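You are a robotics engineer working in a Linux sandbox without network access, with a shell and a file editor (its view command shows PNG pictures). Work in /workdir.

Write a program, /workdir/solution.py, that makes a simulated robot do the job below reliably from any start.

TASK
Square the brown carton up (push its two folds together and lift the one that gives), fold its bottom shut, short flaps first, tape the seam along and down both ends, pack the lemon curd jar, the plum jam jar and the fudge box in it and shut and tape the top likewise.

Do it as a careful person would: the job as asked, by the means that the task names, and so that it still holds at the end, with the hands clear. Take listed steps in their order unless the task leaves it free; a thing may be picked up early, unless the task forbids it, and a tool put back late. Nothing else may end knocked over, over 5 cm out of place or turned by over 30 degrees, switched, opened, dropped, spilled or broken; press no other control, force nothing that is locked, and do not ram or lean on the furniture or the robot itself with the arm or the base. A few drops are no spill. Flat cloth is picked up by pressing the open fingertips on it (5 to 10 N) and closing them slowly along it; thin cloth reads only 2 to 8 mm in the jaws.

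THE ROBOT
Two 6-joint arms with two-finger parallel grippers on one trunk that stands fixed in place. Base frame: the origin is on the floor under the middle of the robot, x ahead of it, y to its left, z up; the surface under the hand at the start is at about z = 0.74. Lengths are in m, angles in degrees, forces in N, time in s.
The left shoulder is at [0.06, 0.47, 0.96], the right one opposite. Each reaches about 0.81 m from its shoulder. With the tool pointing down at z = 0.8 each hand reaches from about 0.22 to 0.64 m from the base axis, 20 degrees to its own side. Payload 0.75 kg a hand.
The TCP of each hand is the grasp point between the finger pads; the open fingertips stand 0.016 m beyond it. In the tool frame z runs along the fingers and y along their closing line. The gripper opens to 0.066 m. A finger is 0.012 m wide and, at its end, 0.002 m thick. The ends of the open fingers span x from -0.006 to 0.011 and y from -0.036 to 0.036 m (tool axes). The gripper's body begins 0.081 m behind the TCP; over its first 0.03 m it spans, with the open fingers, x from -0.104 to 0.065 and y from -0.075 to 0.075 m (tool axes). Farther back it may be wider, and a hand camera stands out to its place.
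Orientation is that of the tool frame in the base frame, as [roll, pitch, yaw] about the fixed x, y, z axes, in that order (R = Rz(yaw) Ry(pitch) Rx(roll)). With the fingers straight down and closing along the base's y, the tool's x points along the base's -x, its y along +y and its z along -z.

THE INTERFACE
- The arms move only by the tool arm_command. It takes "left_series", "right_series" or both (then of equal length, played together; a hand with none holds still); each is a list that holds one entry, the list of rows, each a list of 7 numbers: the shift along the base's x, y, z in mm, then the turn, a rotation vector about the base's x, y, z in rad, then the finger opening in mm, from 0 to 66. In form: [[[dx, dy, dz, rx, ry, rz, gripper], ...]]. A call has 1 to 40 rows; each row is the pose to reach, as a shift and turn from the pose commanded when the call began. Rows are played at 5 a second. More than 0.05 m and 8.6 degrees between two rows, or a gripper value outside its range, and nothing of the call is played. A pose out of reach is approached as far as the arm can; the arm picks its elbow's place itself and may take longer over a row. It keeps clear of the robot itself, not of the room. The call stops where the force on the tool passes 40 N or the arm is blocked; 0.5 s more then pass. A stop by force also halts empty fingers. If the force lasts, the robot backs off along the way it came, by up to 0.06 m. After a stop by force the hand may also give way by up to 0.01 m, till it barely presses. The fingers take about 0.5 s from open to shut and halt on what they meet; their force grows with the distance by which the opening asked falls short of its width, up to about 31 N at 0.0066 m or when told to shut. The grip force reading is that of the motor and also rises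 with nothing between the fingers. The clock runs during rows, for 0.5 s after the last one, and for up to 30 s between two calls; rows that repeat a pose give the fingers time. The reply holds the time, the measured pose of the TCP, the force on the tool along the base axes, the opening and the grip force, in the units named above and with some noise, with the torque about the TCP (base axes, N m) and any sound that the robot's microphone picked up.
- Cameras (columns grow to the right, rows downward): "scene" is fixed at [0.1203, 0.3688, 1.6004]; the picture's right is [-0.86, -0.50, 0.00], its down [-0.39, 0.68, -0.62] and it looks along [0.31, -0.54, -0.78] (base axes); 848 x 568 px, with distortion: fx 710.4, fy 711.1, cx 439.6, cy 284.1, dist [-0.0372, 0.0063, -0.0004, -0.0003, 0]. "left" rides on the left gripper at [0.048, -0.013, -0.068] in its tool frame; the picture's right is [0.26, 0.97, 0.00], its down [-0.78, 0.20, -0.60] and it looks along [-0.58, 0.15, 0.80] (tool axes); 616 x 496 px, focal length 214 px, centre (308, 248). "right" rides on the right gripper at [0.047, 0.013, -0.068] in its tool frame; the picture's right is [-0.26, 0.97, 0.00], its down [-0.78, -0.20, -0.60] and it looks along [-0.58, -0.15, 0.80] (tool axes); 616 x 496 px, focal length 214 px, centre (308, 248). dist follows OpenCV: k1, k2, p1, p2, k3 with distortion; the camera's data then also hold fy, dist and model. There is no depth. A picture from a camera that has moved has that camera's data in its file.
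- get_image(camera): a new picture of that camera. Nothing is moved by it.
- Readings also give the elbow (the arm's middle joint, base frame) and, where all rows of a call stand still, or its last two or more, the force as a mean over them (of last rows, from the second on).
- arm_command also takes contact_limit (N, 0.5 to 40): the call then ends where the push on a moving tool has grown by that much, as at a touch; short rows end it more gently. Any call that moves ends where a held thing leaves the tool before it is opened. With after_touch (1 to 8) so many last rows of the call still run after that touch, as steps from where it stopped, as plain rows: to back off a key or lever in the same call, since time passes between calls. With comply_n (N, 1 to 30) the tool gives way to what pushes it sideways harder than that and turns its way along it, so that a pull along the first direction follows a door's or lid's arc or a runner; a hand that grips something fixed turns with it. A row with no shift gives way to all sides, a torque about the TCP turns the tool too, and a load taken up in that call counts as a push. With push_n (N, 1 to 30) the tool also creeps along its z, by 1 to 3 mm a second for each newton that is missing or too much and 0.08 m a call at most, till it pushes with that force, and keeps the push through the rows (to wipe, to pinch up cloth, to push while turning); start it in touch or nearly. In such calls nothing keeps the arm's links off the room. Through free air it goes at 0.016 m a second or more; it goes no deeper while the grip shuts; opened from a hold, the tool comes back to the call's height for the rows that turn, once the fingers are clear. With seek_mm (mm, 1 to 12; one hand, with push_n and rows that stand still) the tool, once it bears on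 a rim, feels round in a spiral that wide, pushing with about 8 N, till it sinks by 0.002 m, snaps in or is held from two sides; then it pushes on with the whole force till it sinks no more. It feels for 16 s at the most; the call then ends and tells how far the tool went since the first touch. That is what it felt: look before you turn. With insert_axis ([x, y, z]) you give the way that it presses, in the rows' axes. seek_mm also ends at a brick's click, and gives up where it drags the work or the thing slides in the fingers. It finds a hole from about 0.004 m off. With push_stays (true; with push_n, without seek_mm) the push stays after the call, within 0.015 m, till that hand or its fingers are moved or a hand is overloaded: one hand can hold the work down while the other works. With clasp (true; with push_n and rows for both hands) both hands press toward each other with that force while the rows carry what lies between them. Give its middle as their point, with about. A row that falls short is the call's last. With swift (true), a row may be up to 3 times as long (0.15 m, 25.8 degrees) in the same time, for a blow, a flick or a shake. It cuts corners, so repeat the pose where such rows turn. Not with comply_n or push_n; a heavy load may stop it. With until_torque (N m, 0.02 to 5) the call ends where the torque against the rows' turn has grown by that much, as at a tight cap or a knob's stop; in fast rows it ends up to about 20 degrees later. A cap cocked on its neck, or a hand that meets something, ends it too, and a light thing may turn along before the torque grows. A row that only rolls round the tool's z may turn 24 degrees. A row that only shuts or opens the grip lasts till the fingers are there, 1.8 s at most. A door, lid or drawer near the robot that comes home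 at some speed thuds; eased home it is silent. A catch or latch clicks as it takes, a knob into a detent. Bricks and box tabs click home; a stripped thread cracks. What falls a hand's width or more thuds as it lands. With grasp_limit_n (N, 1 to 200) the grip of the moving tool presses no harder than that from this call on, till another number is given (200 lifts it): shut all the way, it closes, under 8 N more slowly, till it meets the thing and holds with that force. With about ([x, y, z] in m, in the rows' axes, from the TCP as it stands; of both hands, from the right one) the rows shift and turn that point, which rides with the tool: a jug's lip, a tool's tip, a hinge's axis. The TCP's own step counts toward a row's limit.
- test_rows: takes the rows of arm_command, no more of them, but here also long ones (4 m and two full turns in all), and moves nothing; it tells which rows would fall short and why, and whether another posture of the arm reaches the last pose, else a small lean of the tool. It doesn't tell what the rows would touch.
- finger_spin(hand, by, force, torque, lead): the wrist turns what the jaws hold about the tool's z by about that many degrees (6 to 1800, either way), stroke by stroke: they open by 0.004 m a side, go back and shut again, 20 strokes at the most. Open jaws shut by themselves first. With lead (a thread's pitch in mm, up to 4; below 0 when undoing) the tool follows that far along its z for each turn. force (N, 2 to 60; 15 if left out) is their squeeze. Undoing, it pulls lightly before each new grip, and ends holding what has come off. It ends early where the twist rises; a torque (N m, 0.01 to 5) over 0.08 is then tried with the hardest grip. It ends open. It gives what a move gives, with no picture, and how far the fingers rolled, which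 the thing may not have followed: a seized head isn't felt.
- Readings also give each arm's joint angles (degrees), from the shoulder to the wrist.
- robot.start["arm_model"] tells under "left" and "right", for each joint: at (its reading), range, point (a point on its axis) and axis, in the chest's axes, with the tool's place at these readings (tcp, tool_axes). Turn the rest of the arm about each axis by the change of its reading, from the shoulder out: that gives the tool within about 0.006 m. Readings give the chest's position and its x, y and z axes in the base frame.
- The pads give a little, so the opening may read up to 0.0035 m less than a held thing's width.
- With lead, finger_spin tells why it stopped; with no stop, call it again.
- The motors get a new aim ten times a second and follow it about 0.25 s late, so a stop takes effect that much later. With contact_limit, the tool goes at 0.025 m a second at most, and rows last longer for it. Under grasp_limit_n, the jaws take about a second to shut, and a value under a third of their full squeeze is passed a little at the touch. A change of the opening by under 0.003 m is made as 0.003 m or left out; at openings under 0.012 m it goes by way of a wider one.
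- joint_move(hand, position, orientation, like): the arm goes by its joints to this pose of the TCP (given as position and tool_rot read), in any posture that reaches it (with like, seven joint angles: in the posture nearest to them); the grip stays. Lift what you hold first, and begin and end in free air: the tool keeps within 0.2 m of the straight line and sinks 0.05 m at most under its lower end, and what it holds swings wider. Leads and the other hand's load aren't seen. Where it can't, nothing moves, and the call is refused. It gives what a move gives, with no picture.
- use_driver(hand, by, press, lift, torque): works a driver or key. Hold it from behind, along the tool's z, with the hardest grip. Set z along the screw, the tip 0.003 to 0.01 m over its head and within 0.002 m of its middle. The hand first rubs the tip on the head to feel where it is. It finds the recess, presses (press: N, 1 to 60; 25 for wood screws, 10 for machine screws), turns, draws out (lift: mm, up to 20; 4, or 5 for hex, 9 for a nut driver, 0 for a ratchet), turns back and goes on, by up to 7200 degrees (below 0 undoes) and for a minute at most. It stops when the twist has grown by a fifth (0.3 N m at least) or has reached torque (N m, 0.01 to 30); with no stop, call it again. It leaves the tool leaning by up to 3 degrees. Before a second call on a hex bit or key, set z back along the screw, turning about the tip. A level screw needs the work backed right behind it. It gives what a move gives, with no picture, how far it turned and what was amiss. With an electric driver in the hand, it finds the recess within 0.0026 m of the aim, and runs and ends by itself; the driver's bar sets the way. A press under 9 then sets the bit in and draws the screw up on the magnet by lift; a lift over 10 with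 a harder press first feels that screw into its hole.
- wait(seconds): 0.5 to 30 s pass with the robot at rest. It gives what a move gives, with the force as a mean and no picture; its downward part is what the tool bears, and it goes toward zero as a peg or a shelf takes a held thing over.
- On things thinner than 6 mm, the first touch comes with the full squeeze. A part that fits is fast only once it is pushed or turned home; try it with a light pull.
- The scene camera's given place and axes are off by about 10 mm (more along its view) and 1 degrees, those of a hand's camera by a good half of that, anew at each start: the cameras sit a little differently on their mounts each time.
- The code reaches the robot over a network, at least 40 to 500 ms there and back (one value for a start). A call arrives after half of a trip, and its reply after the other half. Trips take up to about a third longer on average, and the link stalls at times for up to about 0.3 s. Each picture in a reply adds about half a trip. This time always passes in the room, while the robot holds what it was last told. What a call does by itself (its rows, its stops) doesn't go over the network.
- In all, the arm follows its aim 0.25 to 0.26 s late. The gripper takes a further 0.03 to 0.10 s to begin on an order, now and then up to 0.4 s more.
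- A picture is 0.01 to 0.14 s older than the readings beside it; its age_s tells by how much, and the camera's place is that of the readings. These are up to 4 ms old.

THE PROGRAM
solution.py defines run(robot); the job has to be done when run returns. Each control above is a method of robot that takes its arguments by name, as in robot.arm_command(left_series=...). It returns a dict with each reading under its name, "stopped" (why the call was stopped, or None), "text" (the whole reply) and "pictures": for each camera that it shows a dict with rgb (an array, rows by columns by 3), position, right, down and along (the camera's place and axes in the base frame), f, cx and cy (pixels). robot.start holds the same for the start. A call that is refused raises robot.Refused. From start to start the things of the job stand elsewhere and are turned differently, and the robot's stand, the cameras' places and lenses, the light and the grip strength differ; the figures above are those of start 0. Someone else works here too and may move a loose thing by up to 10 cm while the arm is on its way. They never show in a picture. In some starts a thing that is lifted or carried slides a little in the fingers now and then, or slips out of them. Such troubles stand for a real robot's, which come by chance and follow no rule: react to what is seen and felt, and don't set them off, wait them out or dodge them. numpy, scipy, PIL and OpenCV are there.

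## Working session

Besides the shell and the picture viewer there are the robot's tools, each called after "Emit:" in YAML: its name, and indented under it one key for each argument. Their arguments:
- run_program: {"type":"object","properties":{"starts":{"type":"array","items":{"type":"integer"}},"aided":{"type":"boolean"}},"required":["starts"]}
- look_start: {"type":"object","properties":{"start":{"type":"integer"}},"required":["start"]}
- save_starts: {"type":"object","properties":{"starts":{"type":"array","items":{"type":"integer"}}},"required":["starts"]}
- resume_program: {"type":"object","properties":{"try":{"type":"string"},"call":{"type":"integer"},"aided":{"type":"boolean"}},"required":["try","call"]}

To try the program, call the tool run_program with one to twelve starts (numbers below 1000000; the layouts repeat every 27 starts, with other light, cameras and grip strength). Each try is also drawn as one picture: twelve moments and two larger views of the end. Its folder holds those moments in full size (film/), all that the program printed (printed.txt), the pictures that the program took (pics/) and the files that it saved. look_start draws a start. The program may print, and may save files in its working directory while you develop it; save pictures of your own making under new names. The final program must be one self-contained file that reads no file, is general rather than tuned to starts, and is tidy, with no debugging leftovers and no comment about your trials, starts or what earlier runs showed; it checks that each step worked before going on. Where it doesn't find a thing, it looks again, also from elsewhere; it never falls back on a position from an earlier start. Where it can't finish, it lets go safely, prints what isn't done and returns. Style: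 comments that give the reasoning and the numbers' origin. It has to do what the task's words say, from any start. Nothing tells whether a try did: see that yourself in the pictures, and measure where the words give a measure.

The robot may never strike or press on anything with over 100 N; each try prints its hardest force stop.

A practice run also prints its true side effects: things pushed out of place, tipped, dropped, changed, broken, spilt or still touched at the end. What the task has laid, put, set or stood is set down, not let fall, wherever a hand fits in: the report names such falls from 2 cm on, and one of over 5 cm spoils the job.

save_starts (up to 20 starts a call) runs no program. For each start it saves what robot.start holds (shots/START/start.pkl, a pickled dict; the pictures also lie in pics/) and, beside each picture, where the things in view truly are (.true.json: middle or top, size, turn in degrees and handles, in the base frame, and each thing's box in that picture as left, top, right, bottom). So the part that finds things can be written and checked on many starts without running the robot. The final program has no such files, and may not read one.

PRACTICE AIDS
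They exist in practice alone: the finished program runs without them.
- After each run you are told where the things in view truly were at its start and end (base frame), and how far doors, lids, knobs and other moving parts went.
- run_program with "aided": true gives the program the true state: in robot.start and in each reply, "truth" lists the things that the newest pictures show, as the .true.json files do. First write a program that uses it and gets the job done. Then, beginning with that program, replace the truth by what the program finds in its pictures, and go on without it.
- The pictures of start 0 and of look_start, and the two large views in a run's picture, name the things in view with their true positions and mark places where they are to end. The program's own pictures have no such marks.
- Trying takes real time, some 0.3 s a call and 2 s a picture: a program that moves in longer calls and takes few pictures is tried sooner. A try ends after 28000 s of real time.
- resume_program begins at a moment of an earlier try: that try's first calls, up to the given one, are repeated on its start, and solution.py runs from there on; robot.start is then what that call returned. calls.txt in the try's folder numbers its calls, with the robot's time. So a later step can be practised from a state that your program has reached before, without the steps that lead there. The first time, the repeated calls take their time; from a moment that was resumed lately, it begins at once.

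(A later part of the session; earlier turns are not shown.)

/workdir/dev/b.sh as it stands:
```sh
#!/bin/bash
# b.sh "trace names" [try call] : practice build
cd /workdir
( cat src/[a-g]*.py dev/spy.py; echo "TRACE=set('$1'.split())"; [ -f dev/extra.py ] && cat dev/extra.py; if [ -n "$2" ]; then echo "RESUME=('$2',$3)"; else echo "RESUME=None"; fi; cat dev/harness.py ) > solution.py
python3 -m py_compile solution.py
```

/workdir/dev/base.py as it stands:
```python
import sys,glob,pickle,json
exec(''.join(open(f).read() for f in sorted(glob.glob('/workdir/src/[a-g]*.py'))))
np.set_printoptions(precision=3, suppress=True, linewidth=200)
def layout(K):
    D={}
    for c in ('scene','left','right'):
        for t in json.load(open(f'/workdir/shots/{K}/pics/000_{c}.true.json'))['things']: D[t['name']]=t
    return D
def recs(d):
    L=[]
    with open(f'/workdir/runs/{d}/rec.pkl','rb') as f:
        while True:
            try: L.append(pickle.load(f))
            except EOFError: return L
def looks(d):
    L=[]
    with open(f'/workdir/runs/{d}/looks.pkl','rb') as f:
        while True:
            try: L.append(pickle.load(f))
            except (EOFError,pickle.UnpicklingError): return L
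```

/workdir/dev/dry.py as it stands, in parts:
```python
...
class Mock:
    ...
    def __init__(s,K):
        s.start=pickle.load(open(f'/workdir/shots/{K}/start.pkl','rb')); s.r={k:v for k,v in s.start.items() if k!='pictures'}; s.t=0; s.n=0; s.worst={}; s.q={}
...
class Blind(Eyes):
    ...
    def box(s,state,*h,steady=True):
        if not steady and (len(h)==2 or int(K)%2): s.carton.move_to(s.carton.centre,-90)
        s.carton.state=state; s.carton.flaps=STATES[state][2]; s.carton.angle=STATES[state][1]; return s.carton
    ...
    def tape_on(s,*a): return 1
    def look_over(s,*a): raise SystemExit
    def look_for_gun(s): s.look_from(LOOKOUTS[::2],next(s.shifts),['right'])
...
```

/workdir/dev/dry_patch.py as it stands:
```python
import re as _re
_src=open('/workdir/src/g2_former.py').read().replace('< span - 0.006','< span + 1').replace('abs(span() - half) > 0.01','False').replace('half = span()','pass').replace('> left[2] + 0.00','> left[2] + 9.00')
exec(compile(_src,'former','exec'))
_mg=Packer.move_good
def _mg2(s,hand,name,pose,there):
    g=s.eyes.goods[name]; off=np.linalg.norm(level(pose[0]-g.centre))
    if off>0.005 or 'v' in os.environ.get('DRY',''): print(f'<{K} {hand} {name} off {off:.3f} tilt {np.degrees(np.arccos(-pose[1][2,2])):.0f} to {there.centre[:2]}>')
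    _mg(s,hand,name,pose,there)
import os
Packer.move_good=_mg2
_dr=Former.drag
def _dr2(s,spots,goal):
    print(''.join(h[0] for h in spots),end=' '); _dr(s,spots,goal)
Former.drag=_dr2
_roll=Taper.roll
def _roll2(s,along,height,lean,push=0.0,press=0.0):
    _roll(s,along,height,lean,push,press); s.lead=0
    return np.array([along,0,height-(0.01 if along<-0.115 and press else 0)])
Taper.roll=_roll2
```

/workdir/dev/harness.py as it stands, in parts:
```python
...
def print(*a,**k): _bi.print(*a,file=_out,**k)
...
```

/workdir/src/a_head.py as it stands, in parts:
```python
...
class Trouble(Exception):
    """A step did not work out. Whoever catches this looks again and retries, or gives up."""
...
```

```bash
cd /workdir && cat src/f_eyes.py src/g3_folder.py
```

```text
# ---------------------------------------------------------------- the eyes

# Where the left and the right hand look over the table from: x, y, the yaw that the camera faces
# and the fingers' dip. The turned wrists also bring out the joints' offsets.
LOOKOUTS = [((0.28, 0.12, -15, 90), (0.28, -0.36, 15, 90)), ((0.44, 0.15, 15, 70), (0.44, -0.4, -20, 75)),
            ((0.35, 0.04, -40, 72), (0.3, -0.74, 10, 90))]
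# Each new look over the table is from somewhat elsewhere.
LOOKOUT_SHIFTS = np.array([[0, 0, 0], [0.03, -0.05, 0], [0, 0.05, 0.02]])
EVERYWHERE = (0.45, -0.35, 0), 0.65    # the middle and the radius of what the arms reach
MATCH = 0.62    # the least score of a fit that is believed


class Eyes:
    """Finds the things with the hand cameras, and learns from that where the hands truly are."""

    def __init__(self, arms):
        self.arms = arms
        # A root of the covariance of both arms' joint offsets, in degrees.
        self.joint_doubt = np.diag([1.0, 1, 1, 3, 3, 3] * 2)
        self.mounts, self.whites = {}, {}
        self.goods, self.gun, self.carton = {}, None, None
        self.gun_grip = None    # the gun's middle and axes, in tool axes
        self.shots = [(hand, arms.robot.start["pictures"][hand], arms.read(hand)) for hand in SIDE]
        self.shifts = itertools.cycle(LOOKOUT_SHIFTS)

    def shoot(self, hand):
        return hand, self.arms.robot.get_image(camera=hand)["pictures"][hand], self.arms.read(hand)

    def develop(self, shots):
        return [View(hand, picture, read, self.mounts[hand], self.whites[hand]) for hand, picture, read in shots]

    def views(self, *hands):
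        return self.develop([self.shoot(hand) for hand in hands])

    def calibrate(self, shots):
        """Takes each camera's white from the table, and its place on the hand from where it shows
        the open fingers. They alone are dark in all of its pictures."""
        for hand in SIDE:
            pictures = [picture for taken_by, picture, _ in shots if taken_by == hand]
            pixels = pictures[-1]["rgb"].reshape(-1, 3).astype(np.float32)
            self.whites[hand] = np.median(pixels[pixels[:, 1] >= np.percentile(pixels[:, 1], 60)], axis=0)
            (p, R), given = next(read for taken_by, _, read in shots if taken_by == hand), pictures[0]
            mount = R.T @ (given["position"] - p), R.T @ np.column_stack([given[k] for k in ("right", "down", "along")])
            brightest = np.max([picture["rgb"] for picture in pictures], axis=0)
            view = View(hand, dict(given, rgb=brightest), (0 * Z, np.eye(3)), mount, self.whites[hand])
            view.slack = 0.007, 0.012
            fit = max((Fit(finger_shape, [0], [1], [view], reach) for reach in (20, 40)), key=lambda fit: fit.score)
            self.mounts[hand] = fit.views[0].camera() if fit.score > 0 else mount

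    def reckon(self, views):
        """Gives the views the poses and the slack that follow from what is known of the joints."""
        for view in views:
            view.pose = self.arms.by_offsets(view.hand, view.read)
            view.joint_slack = jacobian(view.hand, *view.pose) @ np.split(self.joint_doubt, 2)[view.hand == "right"]
            view.slack = 0.0025, 0.014
        return views

    def learn(self, fit):
        """Takes over what a fit says about the hands. The offsets stay a little in doubt, since
        they also stand for the joints' play."""
        arms, (change, covariance) = self.arms, fit.joints
        for hand, part in zip(SIDE, np.split(self.joint_doubt @ change, 2)):
            arms.offsets[hand][JOINTS] += part
        self.joint_doubt = np.linalg.cholesky(self.joint_doubt @ covariance @ self.joint_doubt.T + 0.02 * np.eye(12))
        for view in fit.views:
            p, R = arms.by_offsets(view.hand, view.read)
            if np.array_equal(view.read[0], arms.read(view.hand)[0]):
                arms.error[view.hand] = view.pose[0] - p, view.pose[1] @ R.T

    @staticmethod
    def match(shape, guess, spread, views, radius=0, turn=0, allowed=lambda values: True):
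        """The best fit at the guess or, failing that, within a radius and a turn of it; or None."""
        best, guess = None, np.array(guess, float)
        for rough in itertools.chain([guess], itertools.islice(search(shape, guess, views, radius, turn), 5) if radius else ()):
            for reach in (14, 30, 60):
                fit = Fit(shape, rough, spread, views, reach)
                if allowed(fit.values) and fit.score > (best.score if best else MATCH):
                    best = fit
                if best and best.score > 0.85:
                    return best
            if best:
                break
        return best

    def find(self, shape, guess, spread, views, *where):
        fit = self.match(shape, guess, spread, self.reckon(views), *where)
        if fit:
            self.learn(fit)
        return fit

    # ------------------------------------------------------------ finding in given views

    def match_carton(self, state, views, guess, radius, turn):
        _, angle, upper, _ = STATES[state]
        # Flaps stand still until they are first folded; shut ones are held.
        flaps = [1 if state in ("flat", "lying") or fold == 90 else 8 if fold else 3 for fold in upper]
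        spread = [0.03, 0.03, 10, 1 if state == "flat" else 5 if state in ("lying", "bottom up") else 2, *flaps]
        return self.match(carton_shape(state), [*guess, angle, *upper], spread, self.reckon(views), radius, turn)

    def take_carton(self, state, fit):
        self.learn(fit)
        self.carton = Carton(level(fit.values), fit.values[2])
        self.carton.state, self.carton.angle, self.carton.flaps = state, fit.values[3], fit.values[4:]

    def find_gun(self, views, guess, radius, turn):
        fit = self.find(gun_shape, guess, [0.03, 0.03, 10], views, radius, turn)
        if fit:
            self.gun = Thing(level(fit.values, GUN_HEIGHT), fit.values[2])
        return fit

    def find_good(self, name, views, guess, radius, foot=TABLE):
        """The jars are alike but for their contents, so each is the one that the other is not."""
        shape, size = (fudge_shape, FUDGE) if name == "fudge box" else (jar_shape, JAR)
        taken = [good.centre[:2] for key, good in self.goods.items() if key != name]
        fit = self.find(lambda values: shape(values, foot), guess, [0.03, 0.03, 20], views, radius, 90 * (size == FUDGE),
                        lambda values: all(np.linalg.norm(values[:2] - other) > 0.035 for other in taken))
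        if fit:
            self.goods[name] = Good(level(fit.values, foot + size[2] / 2), fit.values[2], size)
        return fit

    # ------------------------------------------------------------ looking over the table

    def look_from(self, lookouts, shift, hands=SIDE):
        shots = []
        for lookout in lookouts:
            self.arms.swing(**{hand: (shift + (x, y, 1.11), slanted(heading(yaw), dip, False), 66)
                               for hand, (x, y, yaw, dip) in zip(SIDE, lookout) if hand in hands})
            shots += [self.shoot(hand) for hand in hands]
        return shots

    @property
    def surveyed(self):
        return self.carton and self.gun and len(self.goods) == len(PACKING)

    def survey(self):
        """Finds all the things at the start. Two lookouts mostly show them; else a third is added."""
        shift = next(self.shifts)
        for lookouts in (LOOKOUTS[:2], LOOKOUTS[2:]):
            self.shots += self.look_from(lookouts, shift)
            self.calibrate(self.shots)
            views = self.develop(self.shots)
            fit = None if self.carton else self.match_carton("flat", views, (0.45, -0.2, -90), 0.3, 90)
            if fit:
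                self.take_carton("flat", fit)
            if not self.gun:
                self.find_gun(views, (0.45, -0.45, 0), 0.3, 180)
            for name in PACKING:
                if name not in self.goods:
                    self.find_good(name, views, (0.5, 0, 0), 0.4)
            if self.surveyed:
                return
        raise Trouble("the carton, the gun and the three goods are not all to be seen")

    def look_over(self, states):
        """Finds the things anew. The carton is in one of these states, or else in any."""
        views = self.develop(self.look_from(LOOKOUTS, next(self.shifts)))
        for names in (states, [state for state in STATES if state not in states]):
            fits = {state: self.match_carton(state, views, self.carton.values, 0.2, 90) for state in names}
            state = max(fits, key=lambda state: fits[state].score if fits[state] else 0)
            if fits[state]:
                self.take_carton(state, fits[state])
                break
        else:
            raise Trouble("the carton is in no state that is known")
        self.find_gun(views, self.gun.values, 0.4, 180)
        # First each good near its place, so that a jar that has strayed is not taken for the other.
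        loose = [name for name, good in self.goods.items() if not good.packed]
        for name in [name for name in loose if not self.find_good(name, views, self.goods[name].values, 0.13)]:
            self.find_good(name, views, *EVERYWHERE)

    def look_for_gun(self):
        views = self.develop(self.look_from(LOOKOUTS[::2], next(self.shifts), ["right"]))
        self.find_gun(views, self.gun.values, 0.25, 180)

    # ------------------------------------------------------------ looking again, from where the hands are

    @staticmethod
    def unmoved(name, before, now):
        if np.linalg.norm(level(now.centre - before.centre)) > 0.035 or abs(now.turn_from(before)) > 20:
            raise Trouble(f"the {name} is not where it was")
        return now

    def box(self, state, *hands, steady=True):
        before = self.carton
        views = self.views(*hands)
        for view in views:
            if self.arms.holding[view.hand] == FUDGE_GRIP:    # its label would pass for the table
                view.ignore(block(0.012 * Z, 0.1 * X, 0.055 * Y, 0.045 * Z))
        fit = self.match_carton(state, views, before.values, 0.12, 30)
        if not fit:
            raise Trouble(f"the carton is not seen to be {state}")
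        self.take_carton(state, fit)
        return self.unmoved("carton", before, self.carton) if steady else self.carton

    def good(self, name, hand, foot=TABLE):
        before = self.goods[name]
        if not self.find_good(name, self.views(hand), before.values, 0.12, foot):
            raise Trouble(f"the {name} is not to be seen")
        return self.unmoved(name, before, self.goods[name])

    def gun_on_table(self):
        before = self.gun
        if not self.find_gun(self.views("right"), before.values, 0.12, 30):
            raise Trouble("the gun is not to be seen")
        return self.unmoved("gun", before, self.gun)

    def gun_in_hand(self):
        """Measures how the gun sits in the fingers. It can slide and turn in the pads' plane."""
        offset, turn = self.gun_grip
        view, = self.views("right")
        view.pose, view.slack = (0 * Z, np.eye(3)), (0.002, 0.01)

        def grip(values):
            axes = from_vector(values[3:]) @ turn
            return values[:3] + axes @ turn.T @ offset, axes
        fit = self.match(lambda values: gun_layers(*grip(values)), np.zeros(6), [0.012, 0.002, 0.008, 0.03, 0.2, 0.03], [view])
        if not fit:
            raise Trouble("the gun is not seen in the fingers")
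        self.gun_grip = grip(fit.values)

    def roller(self):
        """How far the roller is from where it is reckoned to be, by the left camera; or None."""
        (p, R), (offset, turn), (view,) = self.arms.pose("right"), self.gun_grip, self.views("left")
        view.pose = self.arms.pose("left")
        fit = self.match(lambda v: roller_layers(p + R @ offset + v[:3], R @ turn @ from_vector(v[3:])),
                         np.zeros(6), [0.015] * 3 + [0.003] * 3, [view])
        return fit and fit.values[:3]

    def strip(self, top, tail=0.04):
        """How plainly the hands see tape on both sides of the seam, every 0.01 m along it and
        down the end walls. Each camera counts for the faces that are turned to it."""
        box, half = self.carton, LENGTH / 2 + CARD
        stations = [(along * X + top * Z, Z) for along in np.linspace(-0.095, 0.095, 20)]
        stations += [(end * half * X + (top - down) * Z, end * X) for end in (-1, 1) for down in np.arange(0.01, tail + 0.001, 0.01)]
        seen = np.zeros((len(stations), 2))
        for view in self.views(*SIDE):
            view.pose = self.arms.pose(view.hand)
            for sides, (place, normal) in zip(seen, stations):
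                place = box.centre + box.axes @ place
                if (view.camera()[0] - place) @ box.axes @ normal > 0:
                    shown = view.shows("tape", place + np.outer(np.r_[-12:-4, 5:13] / 1000, box.n))
                    sides[:] = np.maximum(sides, np.nan_to_num(shown).reshape(2, -1).mean(axis=1))
        return seen.min(axis=1)


class Folder(Worker):
    """Folds the flaps. A fingertip's place is given as s, inward from a flap's hinge, and its
    height above that; its force as a push inward and a press down."""

    @staticmethod
    def fold_arc(moment, angles=(0, 20, 45, 70, 90), radii=(0.056,) * 5):
        """Places and forces of a fingertip that folds a flap."""
        return [(r * sind(a), r * cosd(a) + 0.002, (moment / r * min(1, a / 20) + 1) * cosd(a),
                 (moment / r + 2) * sind(a)) for a, r in zip(angles, radii)]

    def creasing(self, hand, top, inward, s, height, opening=66, push=0.0, press=0.0):
        """The inner fingertip at a short flap, the other one behind it. The tool leans along the
        hinge as far as the arm needs to reach."""
        box = self.eyes.carton
        R = frame(-Z + 0.18 * inward + (0.15 if top == BOTTOM_UP else 0.55) * box.n, -box.u)
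        point = level(box.centre, top - CARD + height) + (s - LENGTH / 2) * inward
        tip = TIP + Y * np.sign(R[:, 1] @ inward) * opening / 2000
        return (*touching(hand, point, R, tip, push * inward - press * Z), opening)

    def crease(self, top, ends, holding=None):
        """Folds short flaps down and pinches them against their walls, so that they stay shut
        by themselves: a long flap jams on one that has sprung back by more than 9 degrees.

        `ends` gives each creasing hand's way into the carton. `holding(s, height, push, press)`
        is the left hand's pose where it folds the other flap just level and keeps it there.
        """
        arms = self.arms

        def poses(s, height, push=0.0, press=0.0, opening=66):
            return {hand: self.creasing(hand, top, inward, s, height, opening, push, press)
                    for hand, inward in ends.items()}

        way = [(-0.025, 0.055, 0, 0)] + self.fold_arc(SHORT_MOMENT, radii=(0.055,) * 3 + (0.052, 0.045))
        arms.go(0.07, **together([dict(poses(*step), **({"left": holding(*step)} if holding else {}))
                                  for step in way]))
        arms.go(0.06, **poses(0.042, -0.028, press=6, opening=60))
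        for s, opening in ((0.03, 40), (0.02, 26), (0.014, 19), (0.01, 14)):
            arms.go(0.03, hold=1, **poses(s, -0.028, press=6, opening=opening))
        arms.go(0.08, **poses(0.04, -0.022, press=4, opening=60))
        arms.go(0.15, **together([poses(0.04, 0.04), poses(-0.03, 0.11)]))

    def crease_bottom(self):
        def ends():
            return {hand: side * self.eyes.carton.u for hand, side in SIDE.items()}
        self.arms.swing(**{hand: self.creasing(hand, BOTTOM_UP, inward, -0.04, 0.11) for hand, inward in ends().items()})
        self.eyes.box("bottom up", "left", "right")
        self.crease(BOTTOM_UP, ends())
        self.eyes.box("creased", "left", "right")

    def across(self, top, s, height, dip, push=0.0, press=0.0, yaw=0):
        """The left fingertips, side by side, at the left long flap. They stay on the near half of
        the carton, since the tape starts at the far end."""
        box = self.eyes.carton
        point = level(box.centre, top + height) + ((WIDTH + CARD) / 2 - s) * box.n - 0.04 * box.u
        R = slanted(about(Z, yaw) @ -box.n, dip, True)
        return (*touching("left", point, R, EDGE, -push * box.n - press * Z), 50 + yaw / 2)

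    def on_seam(self, top, height=0.0, press=12):
        """One left fingertip on each long flap, and the camera looking along the seam."""
        return self.across(top, (WIDTH + CARD) / 2 + 0.004, height, 28, press=press, yaw=30)

    def straddling(self, top, along, s, height, push=0.0, press=0.0):
        """The right hand's upper fingertip at the right long flap. When that flap is shut, the
        lower one lies on the wall and backs the carton against the left hand."""
        box = self.eyes.carton
        point = level(box.centre, top + height) + (s - (WIDTH + CARD) / 2) * box.n + along * box.u
        R = frame(box.n * cosd(50) - Z * sind(50), box.n)
        return (*touching("right", point, R, TIP + 0.033 * Y, push * box.n - press * Z), 66)

    def take_over_seam(self, top, along):
        """With both long flaps down, the left hand slides on over the seam and keeps them so."""
        self.arms.go(0.08, left=[self.across(top, 0.058, 0.008, 28, press=3), self.on_seam(top, 0.008, 3),
                                 self.on_seam(top, 0.002)])
        self.arms.go(right=[self.straddling(top, along, 0.02, 0.03), self.straddling(top, along, -0.06, 0.11)])

    def shut_bottom(self):
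        """Both long flaps are folded at once, since the empty carton would tip under one push."""
        arms, top = self.arms, BOTTOM_UP
        arms.swing(left=self.across(top, -0.07, 0.1, 35), right=self.straddling(top, -0.04, -0.06, 0.11))
        self.eyes.box(self.eyes.carton.state, "left", "right")
        for way in ([(-0.03, 0.06, 0, 0)], self.fold_arc(LONG_MOMENT, radii=(0.058, 0.059, 0.061, 0.057, 0.054))):
            arms.go(0.06, left=[self.across(top, s, height, 35, push, press) for s, height, push, press in way],
                    right=[self.straddling(top, -0.04, *step) for step in way])
        self.take_over_seam(top, -0.04)
        self.eyes.box("bottom shut", "left", "right")

    def spreading(self, s, height, push=0.0, press=0.0):
        """Each hand's outer fingertip at a long top flap; here s and the push count outward."""
        box, poses = self.eyes.carton, {}
        for hand, side in SIDE.items():
            R = frame(-Z + (0.45 * box.u - 0.55 * box.n if hand == "left" else 0.3 * box.n), box.n)
            point = level(box.centre, UPRIGHT + height) + (WIDTH / 2 + s) * side * box.n - 0.02 * box.u
            poses[hand] = (*touching(hand, point, R, TIP - 0.033 * side * Y, push * side * box.n - press * Z), 66)
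        return poses

    def spread_long_flaps(self):
        """Folds both long top flaps outward at once; they rest 55 degrees out, which lets the
        gripper's camera and mount come down far enough to set the goods on the floor."""
        self.arms.swing(**self.spreading(-0.02, 0.14))
        self.eyes.box("upright", "left", "right")
        way = [(-0.02, 0.11), (-0.02, 0.055)] + self.fold_arc(LONG_MOMENT, (0, 20, 45, 70, 90, 105), (0.055,) * 6)
        way += [(0.055, 0.01), (0.04, 0.05), (0.03, 0.15)]
        self.arms.go(0.08, **together([self.spreading(*step) for step in way]))
        self.eyes.box("spread", "left", "right")

    def shut_top(self):
        """The goods leave room to crease only the far short flap; the left hand keeps the near one
        down, one fingertip by its hinge, until the right long flap lies over both."""
        arms, eyes, top = self.arms, self.eyes, UPRIGHT

        def holding(s, height, push=0.0, press=0.0):
            box = eyes.carton
            point = level(box.centre, top - CARD + height) + (1.2 * s - LENGTH / 2) * box.u + 0.035 * box.n
            return (*touching("left", point, slanted(-box.n, 70, True), EDGE - 0.024 * Y,
                              push * box.u - 1.5 * press * Z), 44)

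        arms.swing(**self.spreading(0.03, 0.15))
        eyes.box(eyes.carton.state, "left", "right")
        arms.swing(left=holding(-0.035, 0.14), right=self.creasing("right", top, -eyes.carton.u, -0.04, 0.14))
        self.crease(top, {"right": -eyes.carton.u}, holding)
        arms.swing(right=self.straddling(top, 0.02, -0.1, 0.12))
        eyes.box("half shut", "right")
        lead_in = [(-0.095, 0.025, 0, 0), (-0.045, 0.042, 2, 0)]
        way = lead_in + self.fold_arc(LONG_MOMENT, radii=(0.058, 0.059, 0.061, 0.055, 0.05))
        arms.go(0.06, right=[self.straddling(top, 0.02, *step) for step in way])
        arms.go(left=[holding(0.045, 0.04), holding(0.045, 0.14)])
        # The right hand pushes back as hard as the left one pushes: where the carton gives way,
        # the fingertip comes down too near the hinge to fold the flap.
        arms.swing(left=self.across(top, -0.115, 0.1, 35))
        way = lead_in + self.fold_arc(LONG_MOMENT, radii=(0.058, 0.059, 0.061, 0.061, 0.058))
        arms.go(0.06, left=[self.across(top, s, height, 35, push, press) for s, height, push, press in way],
                right=[self.straddling(top, 0.02, 0.05, 0.002, step[2], 7) for step in way])
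        self.take_over_seam(top, 0.02)
        eyes.box("shut", "left", "right")
```

```bash
cd /workdir && cat src/g2_former.py && sed -i 's/def look_over(s,\*a): raise SystemExit/def look_over(s,*a): raise SystemExit/' dev/dry.py && cat >> dev/dry_patch.py <<'EOF'
if os.environ.get('TB'):
    import traceback
    _ti=Trouble.__init__
    def _ti2(s,*a):
        Exception.__init__(s,*a)
        st=traceback.extract_stack()
        if not any(f.name in('comfort','arm_command') for f in st): print([f'{f.name}:{f.lineno}' for f in st[-9:-1]])
    Trouble.__init__=_ti2
EOF
TB=1 python3 dev/dry.py 11 2>&1 | tail -5 | cut -c1-600
```

```text
class Former(Worker):
    """Squares the carton up and turns it about."""

    def drag(self, spots, goal):
        """Drags the flat carton under the fingertips' pads, which grip it better than the table
        does. `spots` gives each hand's place on it, from its middle, and the hand's rotation."""
        arms, eyes = self.arms, self.eyes

        def pressing(f, height=0.0, press=0, pull=0):
            flat, poses = eyes.carton, {}
            for hand, (spot, R) in spots.items():
                start = level(flat.centre + spot, TABLE + 3 * CARD + height), R
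                (before, _), (point, R) = [flat.toward(goal, g).carry(flat, start) for g in (f - 0.01, f)]
                poses[hand] = (*touching(hand, point, R, PAD, pull * unit(point - before + 1e-9) - press * Z), 66)
            return poses
        arms.swing(**pressing(0, 0.12))
        eyes.box("flat", *spots)
        arms.go(0.12, **pressing(0, 0.015))
        arms.go(0.05, **pressing(0, 0, 6))
        arms.go(0.08, 20, **together([pressing(f, 0, 6, 3) for f in (0.25, 0.5, 0.75, 1)]))
        arms.go(0.1, **{hand: [arms.pose(hand), raised(arms.pose(hand), 0.14)] for hand in spots})
        eyes.carton.move_to(goal.centre, eyes.carton.toward(goal, len(spots) / 2).yaw)
        eyes.box("flat", *spots, steady=False)

    def slide_flat(self):
        """Brings the flat carton to where it is squared: lying across, with both folds in reach,
        the left one on the table and the right one 0.14 m from the gun's roll, which the hand
        needs. One hand can shift it, but it takes two to turn it."""
        arms, eyes = self.arms, self.eyes
        goal = Thing((0.40, max(-0.11, eyes.gun.centre[1] + 0.4), 0), -90)
        for _ in range(5):
            flat, turn = eyes.carton, goal.turn_from(eyes.carton)
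            if np.linalg.norm(goal.centre - flat.centre) < 0.025 and abs(turn) < 8:
                return

            def best(hand, spot, yaws=range(0, 360, 15)):
                """The margin of the hand's best rotation for a spot, and both of those."""
                def margin(R):
                    way = [flat.toward(goal, f).carry(flat, (flat.centre + spot, R)) for f in np.linspace(0, 1, 5)]
                    return arms.comfort(hand, *(raised(pose, TABLE + height) for pose in way for height in (0.02, 0.16)))
                R = max((slanted(heading(yaw), 90 - GRIPPING, True) for yaw in yaws), key=margin)
                return margin(R), spot, R
            # Both spots lie on the blank, however it is turned, and on the line to the left
            # shoulder. The right hand shows the left one its narrow side.
            line = 120 - turn / 2
            spots = {"left": best("left", 0.115 * heading(line)),
                     "right": best("right", -0.115 * heading(line), (line - 90, line + 90))}
            if min(margin for margin, _, _ in spots.values()) < 5:
                spots = {"right": best("right", 0 * Z)}
                self.make_way("right")
            self.drag({hand: spot[1:] for hand, spot in spots.items()}, goal)
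        raise Trouble("the flat carton does not come to where it can be squared")

    def square_up(self, opening):
        """Pushes the two folds together, lifts the right one and takes it well past square,
        since card springs back to about two thirds of the angle that it was folded to.

        The push opens the blank only if it acts within a millimetre or two of both folds' inner
        corners, 0.0035 and 0.009 m above the table. No arm here is that exact, so the table sets
        the heights: the shut left fingertips rest on it, and so does the lower right one, while
        the upper one pushes from a height that the `opening` gives.
        """
        arms, eyes = self.arms, self.eyes
        upper = TIP + (opening / 2000 + 0.002) * Y

        def stop(point, force=0 * Z):
            return (*touching("left", point, frame(eyes.carton.u * sind(38) - Z * cosd(38), -Z), TIP, force), 0)

        def pusher(point, force=0 * Z, gap=opening, lean=38):
            """The pose that has the upper right fingertip's outer edge at a point."""
            R = frame(-eyes.carton.u * sind(lean) - Z * cosd(lean), Z)
            return (*touching("right", point, R, TIP + (gap / 2000 + 0.002) * Y, force), gap)

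        def beside_folds():
            flat, half = eyes.carton, (LENGTH + WIDTH) / 2 + 0.012
            return (flat.u, level(flat.centre - half * flat.u, TABLE + 0.0012),
                    level(flat.centre + half * flat.u, TABLE + (opening / 1000 + 0.004) * sind(38)))

        u, left, right = beside_folds()
        arms.swing(left=stop(left + 0.1 * Z), right=pusher(right + 0.1 * Z))
        eyes.box("flat", "left", "right")
        u, left, right = beside_folds()
        arms.go(0.12, left=stop(left + 0.02 * Z), right=pusher(right + 0.02 * Z))
        arms.settle(1, left=stop(left + 0.02 * Z), right=pusher(right + 0.02 * Z))
        arms.go(0.04, left=stop(left, -5 * Z), right=pusher(right, -5 * Z))
        for hand, pose in (("left", stop(left)), ("right", pusher(right))):
            arms.correct(hand, (pose[0][2] - arms.pose(hand)[0][2]) * Z)

        # The left fingertips slide the blank against the right ones. They barely press meanwhile,
        # since they would wedge on the table.
        right = arms.point("right", upper)
        arms.go(0.03, left=[stop(left, -1.5 * Z), stop(left + 0.026 * u, 3 * u - 1.5 * Z)], right=pusher(right, -2 * u - 5 * Z))
        left, hinge = level(arms.point("left", TIP), left[2]), level(right - WIDTH * u, TABLE + CARD)
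        arms.go(0.03, left=stop(left, u - 6 * Z))
        if arms.point("left", TIP)[2] > left[2] + 0.004:
            raise Trouble("the left fingertips have slid onto the flat carton")

        def arc(angle):
            return hinge + WIDTH * (u * cosd(angle) + Z * sind(angle))

        def pushing(*steps, press=0):
            arms.go(0.05, left=[stop(left, push * u - 3 * Z) for _, push in steps],
                    right=[pusher(arc(angle), push * unit(left - arc(angle)) - press * Z) for angle, push in steps])
            if arms.point("left", TIP)[2] > left[2] + 0.007:
                raise Trouble("the left fingertips have slid onto the flat carton")
            return np.linalg.norm(arms.point("left", TIP) - arms.point("right", TIP))

        # The blank gives at 10 to 20 N; below that it only tips up whole. Opened by 30 degrees,
        # its folds are 0.012 m nearer each other.
        span = pushing((2, 16), press=3)
        if not any(pushing((10, push), (20, push), (30, push - 4)) < span - 0.006 for push in (18, 26)):
            pushing((15, 8), (3, 4))
            raise Trouble("the flat carton does not open")
        # The push that holds the fold on the fingertip falls as the carton opens.
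        pushing((45, 6), (60, 5), (75, 4), (86, 3))

        def astride(angle, push, press, height=0.0):
            """The right fingertips either side of the fold: one presses the carton onto the table,
            so that it does not slide, and the other one pushes its wall over."""
            return pusher(arc(angle) - 0.026 * u + (CARD + 0.001 + height) * Z, -push * u - press * Z,
                          40, 38 - 0.4 * max(0, angle - 90))
        arms.go(0.05, left=stop(left, 2 * u - 2 * Z), right=[astride(86, 2, 0, 0.004), astride(86, 2, 7)])
        arms.go(0.12, left=[stop(left + away) for away in
                            (0.01 * Z - 0.02 * u, 0.1 * Z - 0.04 * u, 0.22 * Z - 0.15 * u)])
        # The walls stop at 135 degrees.
        arms.go(0.07, right=[astride(angle, 2, 8) for angle in (95, 105, 115, 125)] + [astride(135, 1, 8)])
        arms.go(0.07, right=[astride(angle, 0, 0, height) for angle, height in
                             ((130, 0.005), (120, 0.005), (105, 0.01), (90, 0.02), (80, 0.04), (70, 0.1))])
        eyes.carton.move_to(level(hinge - LENGTH / 2 * u), eyes.carton.yaw)
        eyes.box("lying", "left", "right")

    def quarter_turn(self, half, take, put, turn, rolls, opening):
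        """Clasps the carton between the fingertips of both hands, turns it about the line between
        them and sets it down.

        `take` is a function of the seen carton that gives the point midway between the hands and
        that line, pointing left; `put` holds both for the end. `rolls` says how far each camera
        starts turned from straight up, and `opening` is that of the right fingers.
        """
        arms, eyes, squeeze = self.arms, self.eyes, 8

        def clasp(point, axis, half, force=0.0, f=0.0):
            left, right = (about(axis, roll + f * turn) @ Z for roll in rolls)
            # The left hand dips, or its shoulder would reach its limit.
            tools = {"left": (-axis * cosd(8) - Z * sind(8), left, 0),
                     "right": (axis * cosd(GRIPPING) + right * sind(GRIPPING), right, opening)}
            return {hand: (*touching(hand, point + SIDE[hand] * half * axis, frame(z, np.cross(z, camera)), PAD,
                                     -SIDE[hand] * force * axis), gap) for hand, (z, camera, gap) in tools.items()}

        def span():
            return (arms.point("left", PAD) - arms.point("right", PAD)) @ axis / 2

        point, axis = take(eyes.carton)
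        if arms.aim("left")[0][2] > 0.93:
            arms.swing(**clasp(level(point, 1.0), axis, half + 0.07))
        arms.go(0.15, **clasp(point + 0.03 * Z, axis, half + 0.07))
        point, axis = take(eyes.box(eyes.carton.state, "left", "right"))
        arms.go(0.08, **together([clasp(point, axis, half + gap) for gap in (0.03, 0)]))
        arms.go(0.05, **clasp(point, axis, half, squeeze))
        if abs(span() - half) > 0.01:
            raise Trouble("the hands missed the carton's walls")
        half = span()
        arms.go(0.06, **clasp(point + 0.035 * Z, axis, half, squeeze))

        def turned(f, height, half=half, force=squeeze):
            """The edge that the carton turns over stays at this height above the table."""
            z = TABLE + height + (point[2] - TABLE) * cosd(90 * f) + (put[0][2] - TABLE) * sind(90 * f)
            spin = about(Z, f * wrap(yaw_of(put[1]) - yaw_of(axis)))
            return clasp(level(point + f * (put[0] - point), z), spin @ axis, half, force, f)
        arms.go(0.1, **together([turned(f, 0.035) for f in np.linspace(0, 1, 13)]))
        arms.go(0.04, **turned(1, -0.006))
        arms.go(0.06, **together([turned(1, 0, half, 0), turned(1, 0.01, half + 0.05, 0)]))

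    def stand_bottom_up(self):
        """A quarter turn by the end walls brings the flaps that face the robot to the top. The
        right fingertips start one above the other, so that the open carton cannot shear. They
        take it 0.02 m above its middle and 0.025 m toward those flaps, so that the gripper's
        rail clears the table before, and the camera's mount after."""
        def take(box):
            return level(box.centre, TABLE + (WIDTH + CARD) / 2 + 0.02) - 0.025 * box.n, -box.u
        put = level(CREASING_PLACE + 0.02 * X, BOTTOM_UP - WALL / 2 + 0.025), Y
        self.quarter_turn(LENGTH / 2 + CARD, take, put, 90, (-180, -90), 56)
        self.arms.rise(CLEAR)
        self.eyes.carton.expect("bottom up", CREASING_PLACE, -90)

    # The taped carton is turned by its long walls. It is too stiff for two fingertips of one hand
    # to bear at once, so it hangs between two points, which give little hold against turning.
    # They lie 0.02 m from its centre of mass (0.06 m from the taped face), on the side that goes
    # up: its own weight then turns it the way the hands roll.

    def stand_on_end(self):
        def take(box):
            return level(box.centre + 0.02 * box.u, BOTTOM_UP - 0.058), box.n
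        u, n = heading(WORK_YAW), heading(WORK_YAW + 90)
        put = level(WORK_PLACE - 0.022 * u, TABLE + (LENGTH + CARD) / 2 + 0.02), n
        self.quarter_turn(WIDTH / 2 + CARD, take, put, -90, (-70, -70), 0)
        self.eyes.carton.expect("on end", WORK_PLACE - (0.08 - WALL / 2) * u, WORK_YAW)

    def stand_upright(self):
        def take(box):
            return level(box.centre + (0.08 - WALL / 2) * box.u, TABLE + (LENGTH + CARD) / 2), box.n
        put = level(WORK_PLACE, TABLE + 0.082), heading(WORK_YAW + 90)
        self.quarter_turn(WIDTH / 2 + CARD, take, put, -90, (-70, -70), 0)
        self.arms.rise(CLEAR)
        self.eyes.carton.expect("upright", WORK_PLACE, WORK_YAW)

    def turn_to_work_place(self):
        """The right hand takes the near long flap and turns the carton by it."""
        arms, eyes = self.arms, self.eyes

        def way():
            box = eyes.carton
            turn = wrap(WORK_YAW + 3 - box.yaw, 180)    # the soft wrist leaves it 3 degrees short
            return [(level(box.centre + f * (WORK_PLACE - box.centre), BOTTOM_UP + 0.023)
                     - about(Z, f * turn) @ box.n * (WIDTH + CARD) / 2, about(Z, f * turn) @ frame(-Z, -box.n))
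                    for f in np.linspace(0, 1, 10)]
        if np.linalg.norm(eyes.carton.centre - WORK_PLACE) < 0.025 and abs(eyes.carton.yaw - WORK_YAW) < 8:
            return
        arms.swing(left=(np.array([0.38, 0.15, 1.05]), slanted(-Y, 40, True)), right=(*raised(way()[0], 0.085), 50))
        eyes.box("creased", "right")
        arms.go(0.1, right=way()[0])
        arms.grip("right")
        arms.go(0.1, 30, right=way())
        arms.release("right", 30)
        arms.shift(right=0.09 * Z)
        eyes.carton.move_to(WORK_PLACE, WORK_YAW)
r ['work:1894', 'tape_bottom:1844', 'stand_on_end:198', 'quarter_turn:157', 'clasp:149', 'touching:147', 'loaded:140', 'inverse:120']
Trouble: the left hand cannot reach [ 0.55 -0.1   1.  ]
11 FAILED 
11 391; 
```

```bash
cd /workdir && sed -i "s/if not steady and (len(h)==2/if state=='flat' and not steady and (len(h)==2/" dev/dry.py && python3 dev/dry.py all 2>&1 | tail -14 | cut -c1-900
```

```text
22 699; lr The bottom is taped.
The top is taped.
23 703; r The bottom is taped.
The top is taped.
24 668; r The bottom is taped.
The top is taped.
25 641; <26 left fudge box off 0.015 tilt 40 to [0.33  0.108]>
lr The bottom is taped.
The top is taped.
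26 720; 
r pick:1090<move_good:1128 q2 [(8, 4)]
r pick:1092<move_good:1128 q2 [(8, 4)]
l pick:1090<move_good:1128 q2 [(26, 5)]
l pick:1092<move_good:1128 q2 [(26, 5)]
```

```bash
cd /workdir && bash dev/b.sh "tape" && cat dev/spy.py dev/harness.py | head -120
```

```text
# ---- practice stand-in: seeing by truth, while collecting pictures
from scipy.optimize import least_squares
import pickle
np.set_printoptions(precision=3, suppress=True, linewidth=200)
def _T(L,name):
    for t in L:
        if t['name']==name: return t
def true_box(L):
    t=_T(L,'brown carton inside'); W={n:_T(L,'brown carton'+n) for n in ('',' back wall',' left wall',' right wall')}
    P={k:np.array(w['centre']) for k,w in W.items() if w}
    if ' left wall' in P and ' right wall' in P: d=P[' right wall']-P[' left wall']; c=(P[' right wall']+P[' left wall'])/2; yaw=yaw_of(d)
    elif '' in P and ' back wall' in P: c=(P['']+P[' back wall'])/2; yaw=W['']['yaw']
    elif t: c=np.array(t['top']); yaw=t['yaw']
    else: return None
    return c,yaw
def true_flat(L):
    t=_T(L,'brown carton')
    if t: return np.array(t['centre']),t['yaw']
    t=_T(L,'brown carton inside'); return level(np.array(t['top'])+0.042*heading(t['yaw']+90),0.742),t['yaw']
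def true_gun(L,guess):
    t=_T(L,'red tape gun')
    if t is None: return None
    c=np.array(t['centre']); hd=np.array(t['handles'][0])
    def res(v):
        G=from_vector(v)@guess
        return np.r_[(c+G@[-0.093,-0.0174,0]-hd)*2000,np.degrees(np.arccos(G[2,2]))-t['tilt'],np.hypot(G[0,0],G[1,0])*wrap(yaw_of(G[:,0])-t['yaw']),v*0.5]
    return c,from_vector(least_squares(res,np.zeros(3)).x)@guess
def true_state(L):
    o=''
    for t in L:
        n=t['name']
        if n=='brown carton': o+=f"C{t['centre']} y{t['yaw']:.0f} t{t['tilt']} "
        elif 'now' in t and abs(t['now'])>1 and ('flap' in n or 'left wall' in n): o+=''.join(w[0] for w in n.split()[2:])+f"={t['now']:.0f} "
    return o

# ---- practice tracing
import inspect,os
TRACE=set()
_init=Job.__init__
def _ini(s,robot):
    global JOB; JOB=s; _init(s,robot)
Job.__init__=_ini
def _stack(): return [f for f in inspect.stack(0) if isinstance(f.frame.f_locals.get('self'),(Worker,Job))]
def _truth():
    L=[]
    for T in REC.truths[::-1]: L+=[t for t in T if not _T(L,t['name'])]
    return L
def _draw(view,layers):
    im=np.clip(view.rgb[:,:,::-1]*1.2,0,255).astype(np.uint8).copy()
    for colour,parts,hid in layers:
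      mixes,normals=view.outline(parts+hid,len(parts))
      if len(mixes):
        px=view.pixels(view.local(mixes@np.vstack(parts+hid))); miss,plain=view.edges(colour,px,normals,3)
        for p,m,pl in zip(px,miss,plain):
            cv2.circle(im,tuple(np.round(p*16).astype(int)),18,(0,255,0) if abs(m)<2.5 else (0,0,255) if pl else (255,128,0),-1,cv2.LINE_AA,4)
    return im
_match=Eyes.match
def _spy(shape,guess,spread,views,*a):
    f=_match(shape,guess,spread,views,*a); st=inspect.stack(0); fn=[x.function for x in st[1:5]]; lc={}
    for x in st[1:5][::-1]: lc.update(x.frame.f_locals)
    tag='carton' if 'match_carton' in fn else 'good' if 'find_good' in fn else 'gun' if 'find_gun' in fn else fn[0]
    sub=lc['state'] if tag=='carton' else lc['name'] if tag=='good' else ''; L=_truth(); o=''
    g=f or max((Fit(shape,guess,spread,views,r) for r in (14,30,60)),key=lambda f:f.score); v=g.values
    try:
        if tag=='carton':
            W={n:_T(L,'brown carton'+n) for n in ('',' back wall',' left wall',' right wall')}; P={k:np.array(w['centre']) for k,w in W.items() if w}
            c=(P['']+P[' back wall'])/2 if '' in P and ' back wall' in P else (P[' right wall']+P[' left wall'])/2
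            yaw=yaw_of(P['']-P[' back wall'])+90 if sub=='on end' else yaw_of(P[' right wall']-P[' left wall']) if ' left wall' in P and ' right wall' in P else W['']['yaw']
            o=f"d{np.round(1000*(v[:2]-c[:2])).astype(int)} {wrap(v[2]-yaw,180):.1f} ang {np.round(v[3:]).astype(int)} | "+true_state(L)
        elif tag in('good','gun'):
            t=min((t for t in L if (sub[-3:] or 'gun') in t['name']),key=lambda t:np.linalg.norm(t['centre'][:2]-v[:2]))
            o=f"d{np.round(1000*(v[:2]-t['centre'][:2])).astype(int)} {0 if 'jar' in sub else wrap(v[2]-t['yaw'],180):.0f} tilt {t['tilt']} z {t['centre'][2]}"
    except Exception: pass
    print(f"[{REC.n}] {'look' if f else 'NO'} {tag} {sub} {''.join(x.hand[0] for x in views)} s{g.score:.2f} u{g.surprise:.0f}",np.round(v[:3],3) if tag in('carton','good','gun') else np.round(v*1000).astype(int),o)
    if 'pics' in TRACE or not f or f.score<0.75:
        os.makedirs('fit',exist_ok=True)
        cv2.imwrite(f"fit/{REC.n:03d}_{tag}_{sub.replace(' ','')}.jpg",np.hstack([_draw(x,shape(v)) for x in g.views[-6:]]))
    return f
Eyes.match=staticmethod(_spy)
_play=Arms.play
def _traced(s,rows,**kw):
    st=_stack(); names=[f.function for f in st]; k=len(s.sounds)
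    try: _play(s,rows,**kw)
    except Trouble as e:
        print(f'[{REC.n}] TROUBLE in',names[:3],st[0].lineno if st else '',e); raise
    finally:
        r=s.reading; L=r.get('truth',[]); T=JOB.taper
        if 'roll' in names[:1] and 'tape' in TRACE:
            p,R=s.pose('right'); g=true_gun(L,R@JOB.eyes.gun_grip[1]); b=true_box(L); lc=st[0].frame.f_locals
            o=f"[{REC.n}] {[round(float(lc[k])*m) for k,m in (('along',1e3),('height',1e3),('lean',1),('push',1),('press',1))]} est {np.round(T.roller()*1000).astype(int)}"
            if g and b:
                A=about(Z,JOB.eyes.carton.yaw+wrap(b[1]-JOB.eyes.carton.yaw,180))
                o+=f" true {np.round(A.T@(g[0]+g[1]@ROLLER-level(b[0],T.top))*1000).astype(int)} lean {np.degrees(np.arctan2(g[1][:,0]@A[:,0],-g[1][2,0])):.0f} box {np.round(A.T@(b[0]-JOB.eyes.carton.centre)*1000)[:2].astype(int)}"
            print(o,f"M {JOB.eyes.carton.n@r['right_moment']:.2f} q6 {r['right_joint angles'][5]:.0f}",*s.sounds[k:])
        elif TRACE&set(names):
            o=f"[{REC.n}] {names[0]}:{st[0].lineno} "
            for h in rows: o+=f"{h[0]} {np.round(s.pose(h)[0]*1000).astype(int)} e{np.round((s.read(h)[0]-s.command[h][0])*1000).astype(int)} F{np.round(r[h+'_wrist_force']).astype(int)} w{s.width(h):.0f} "
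            print(o,true_state(L),*s.sounds[k:])
        elif s.sounds[k:]: print(f'[{REC.n}] heard',names[:2],*s.sounds[k:])
Arms.play=_traced
_strip=Eyes.strip
def _sp(s,top,*a):
    v=_strip(s,top,0.08); d=''.join('.123456789#'[int(x*10+0.001)] for x in v)
    print(f'[{REC.n}] STRIP near',d[20:28][::-1],d[:20],d[28:],'far')
    if 'stop' in TRACE: raise SystemExit
    return np.r_[v[:24],v[28:32]]
Eyes.strip=_sp

# ---------------- practice harness (not part of the final program) ----------------
import pickle as _pk, builtins as _bi, traceback as _tb, os as _os
_out=open('out.txt','w',buffering=1)
def print(*a,**k): _bi.print(*a,file=_out,**k)
def _pack(r):
    r=dict(r)
    if 'pictures' in r: r['pictures']={c:dict(p,rgb=cv2.imencode('.png',p['rgb'],[cv2.IMWRITE_PNG_COMPRESSION,1])[1]) for c,p in r['pictures'].items()}
    return r
def _unpack(r):
    r=dict(r)
    if 'pictures' in r: r['pictures']={c:dict(p,rgb=cv2.imdecode(p['rgb'],1)) for c,p in r['pictures'].items()}
    return r
```

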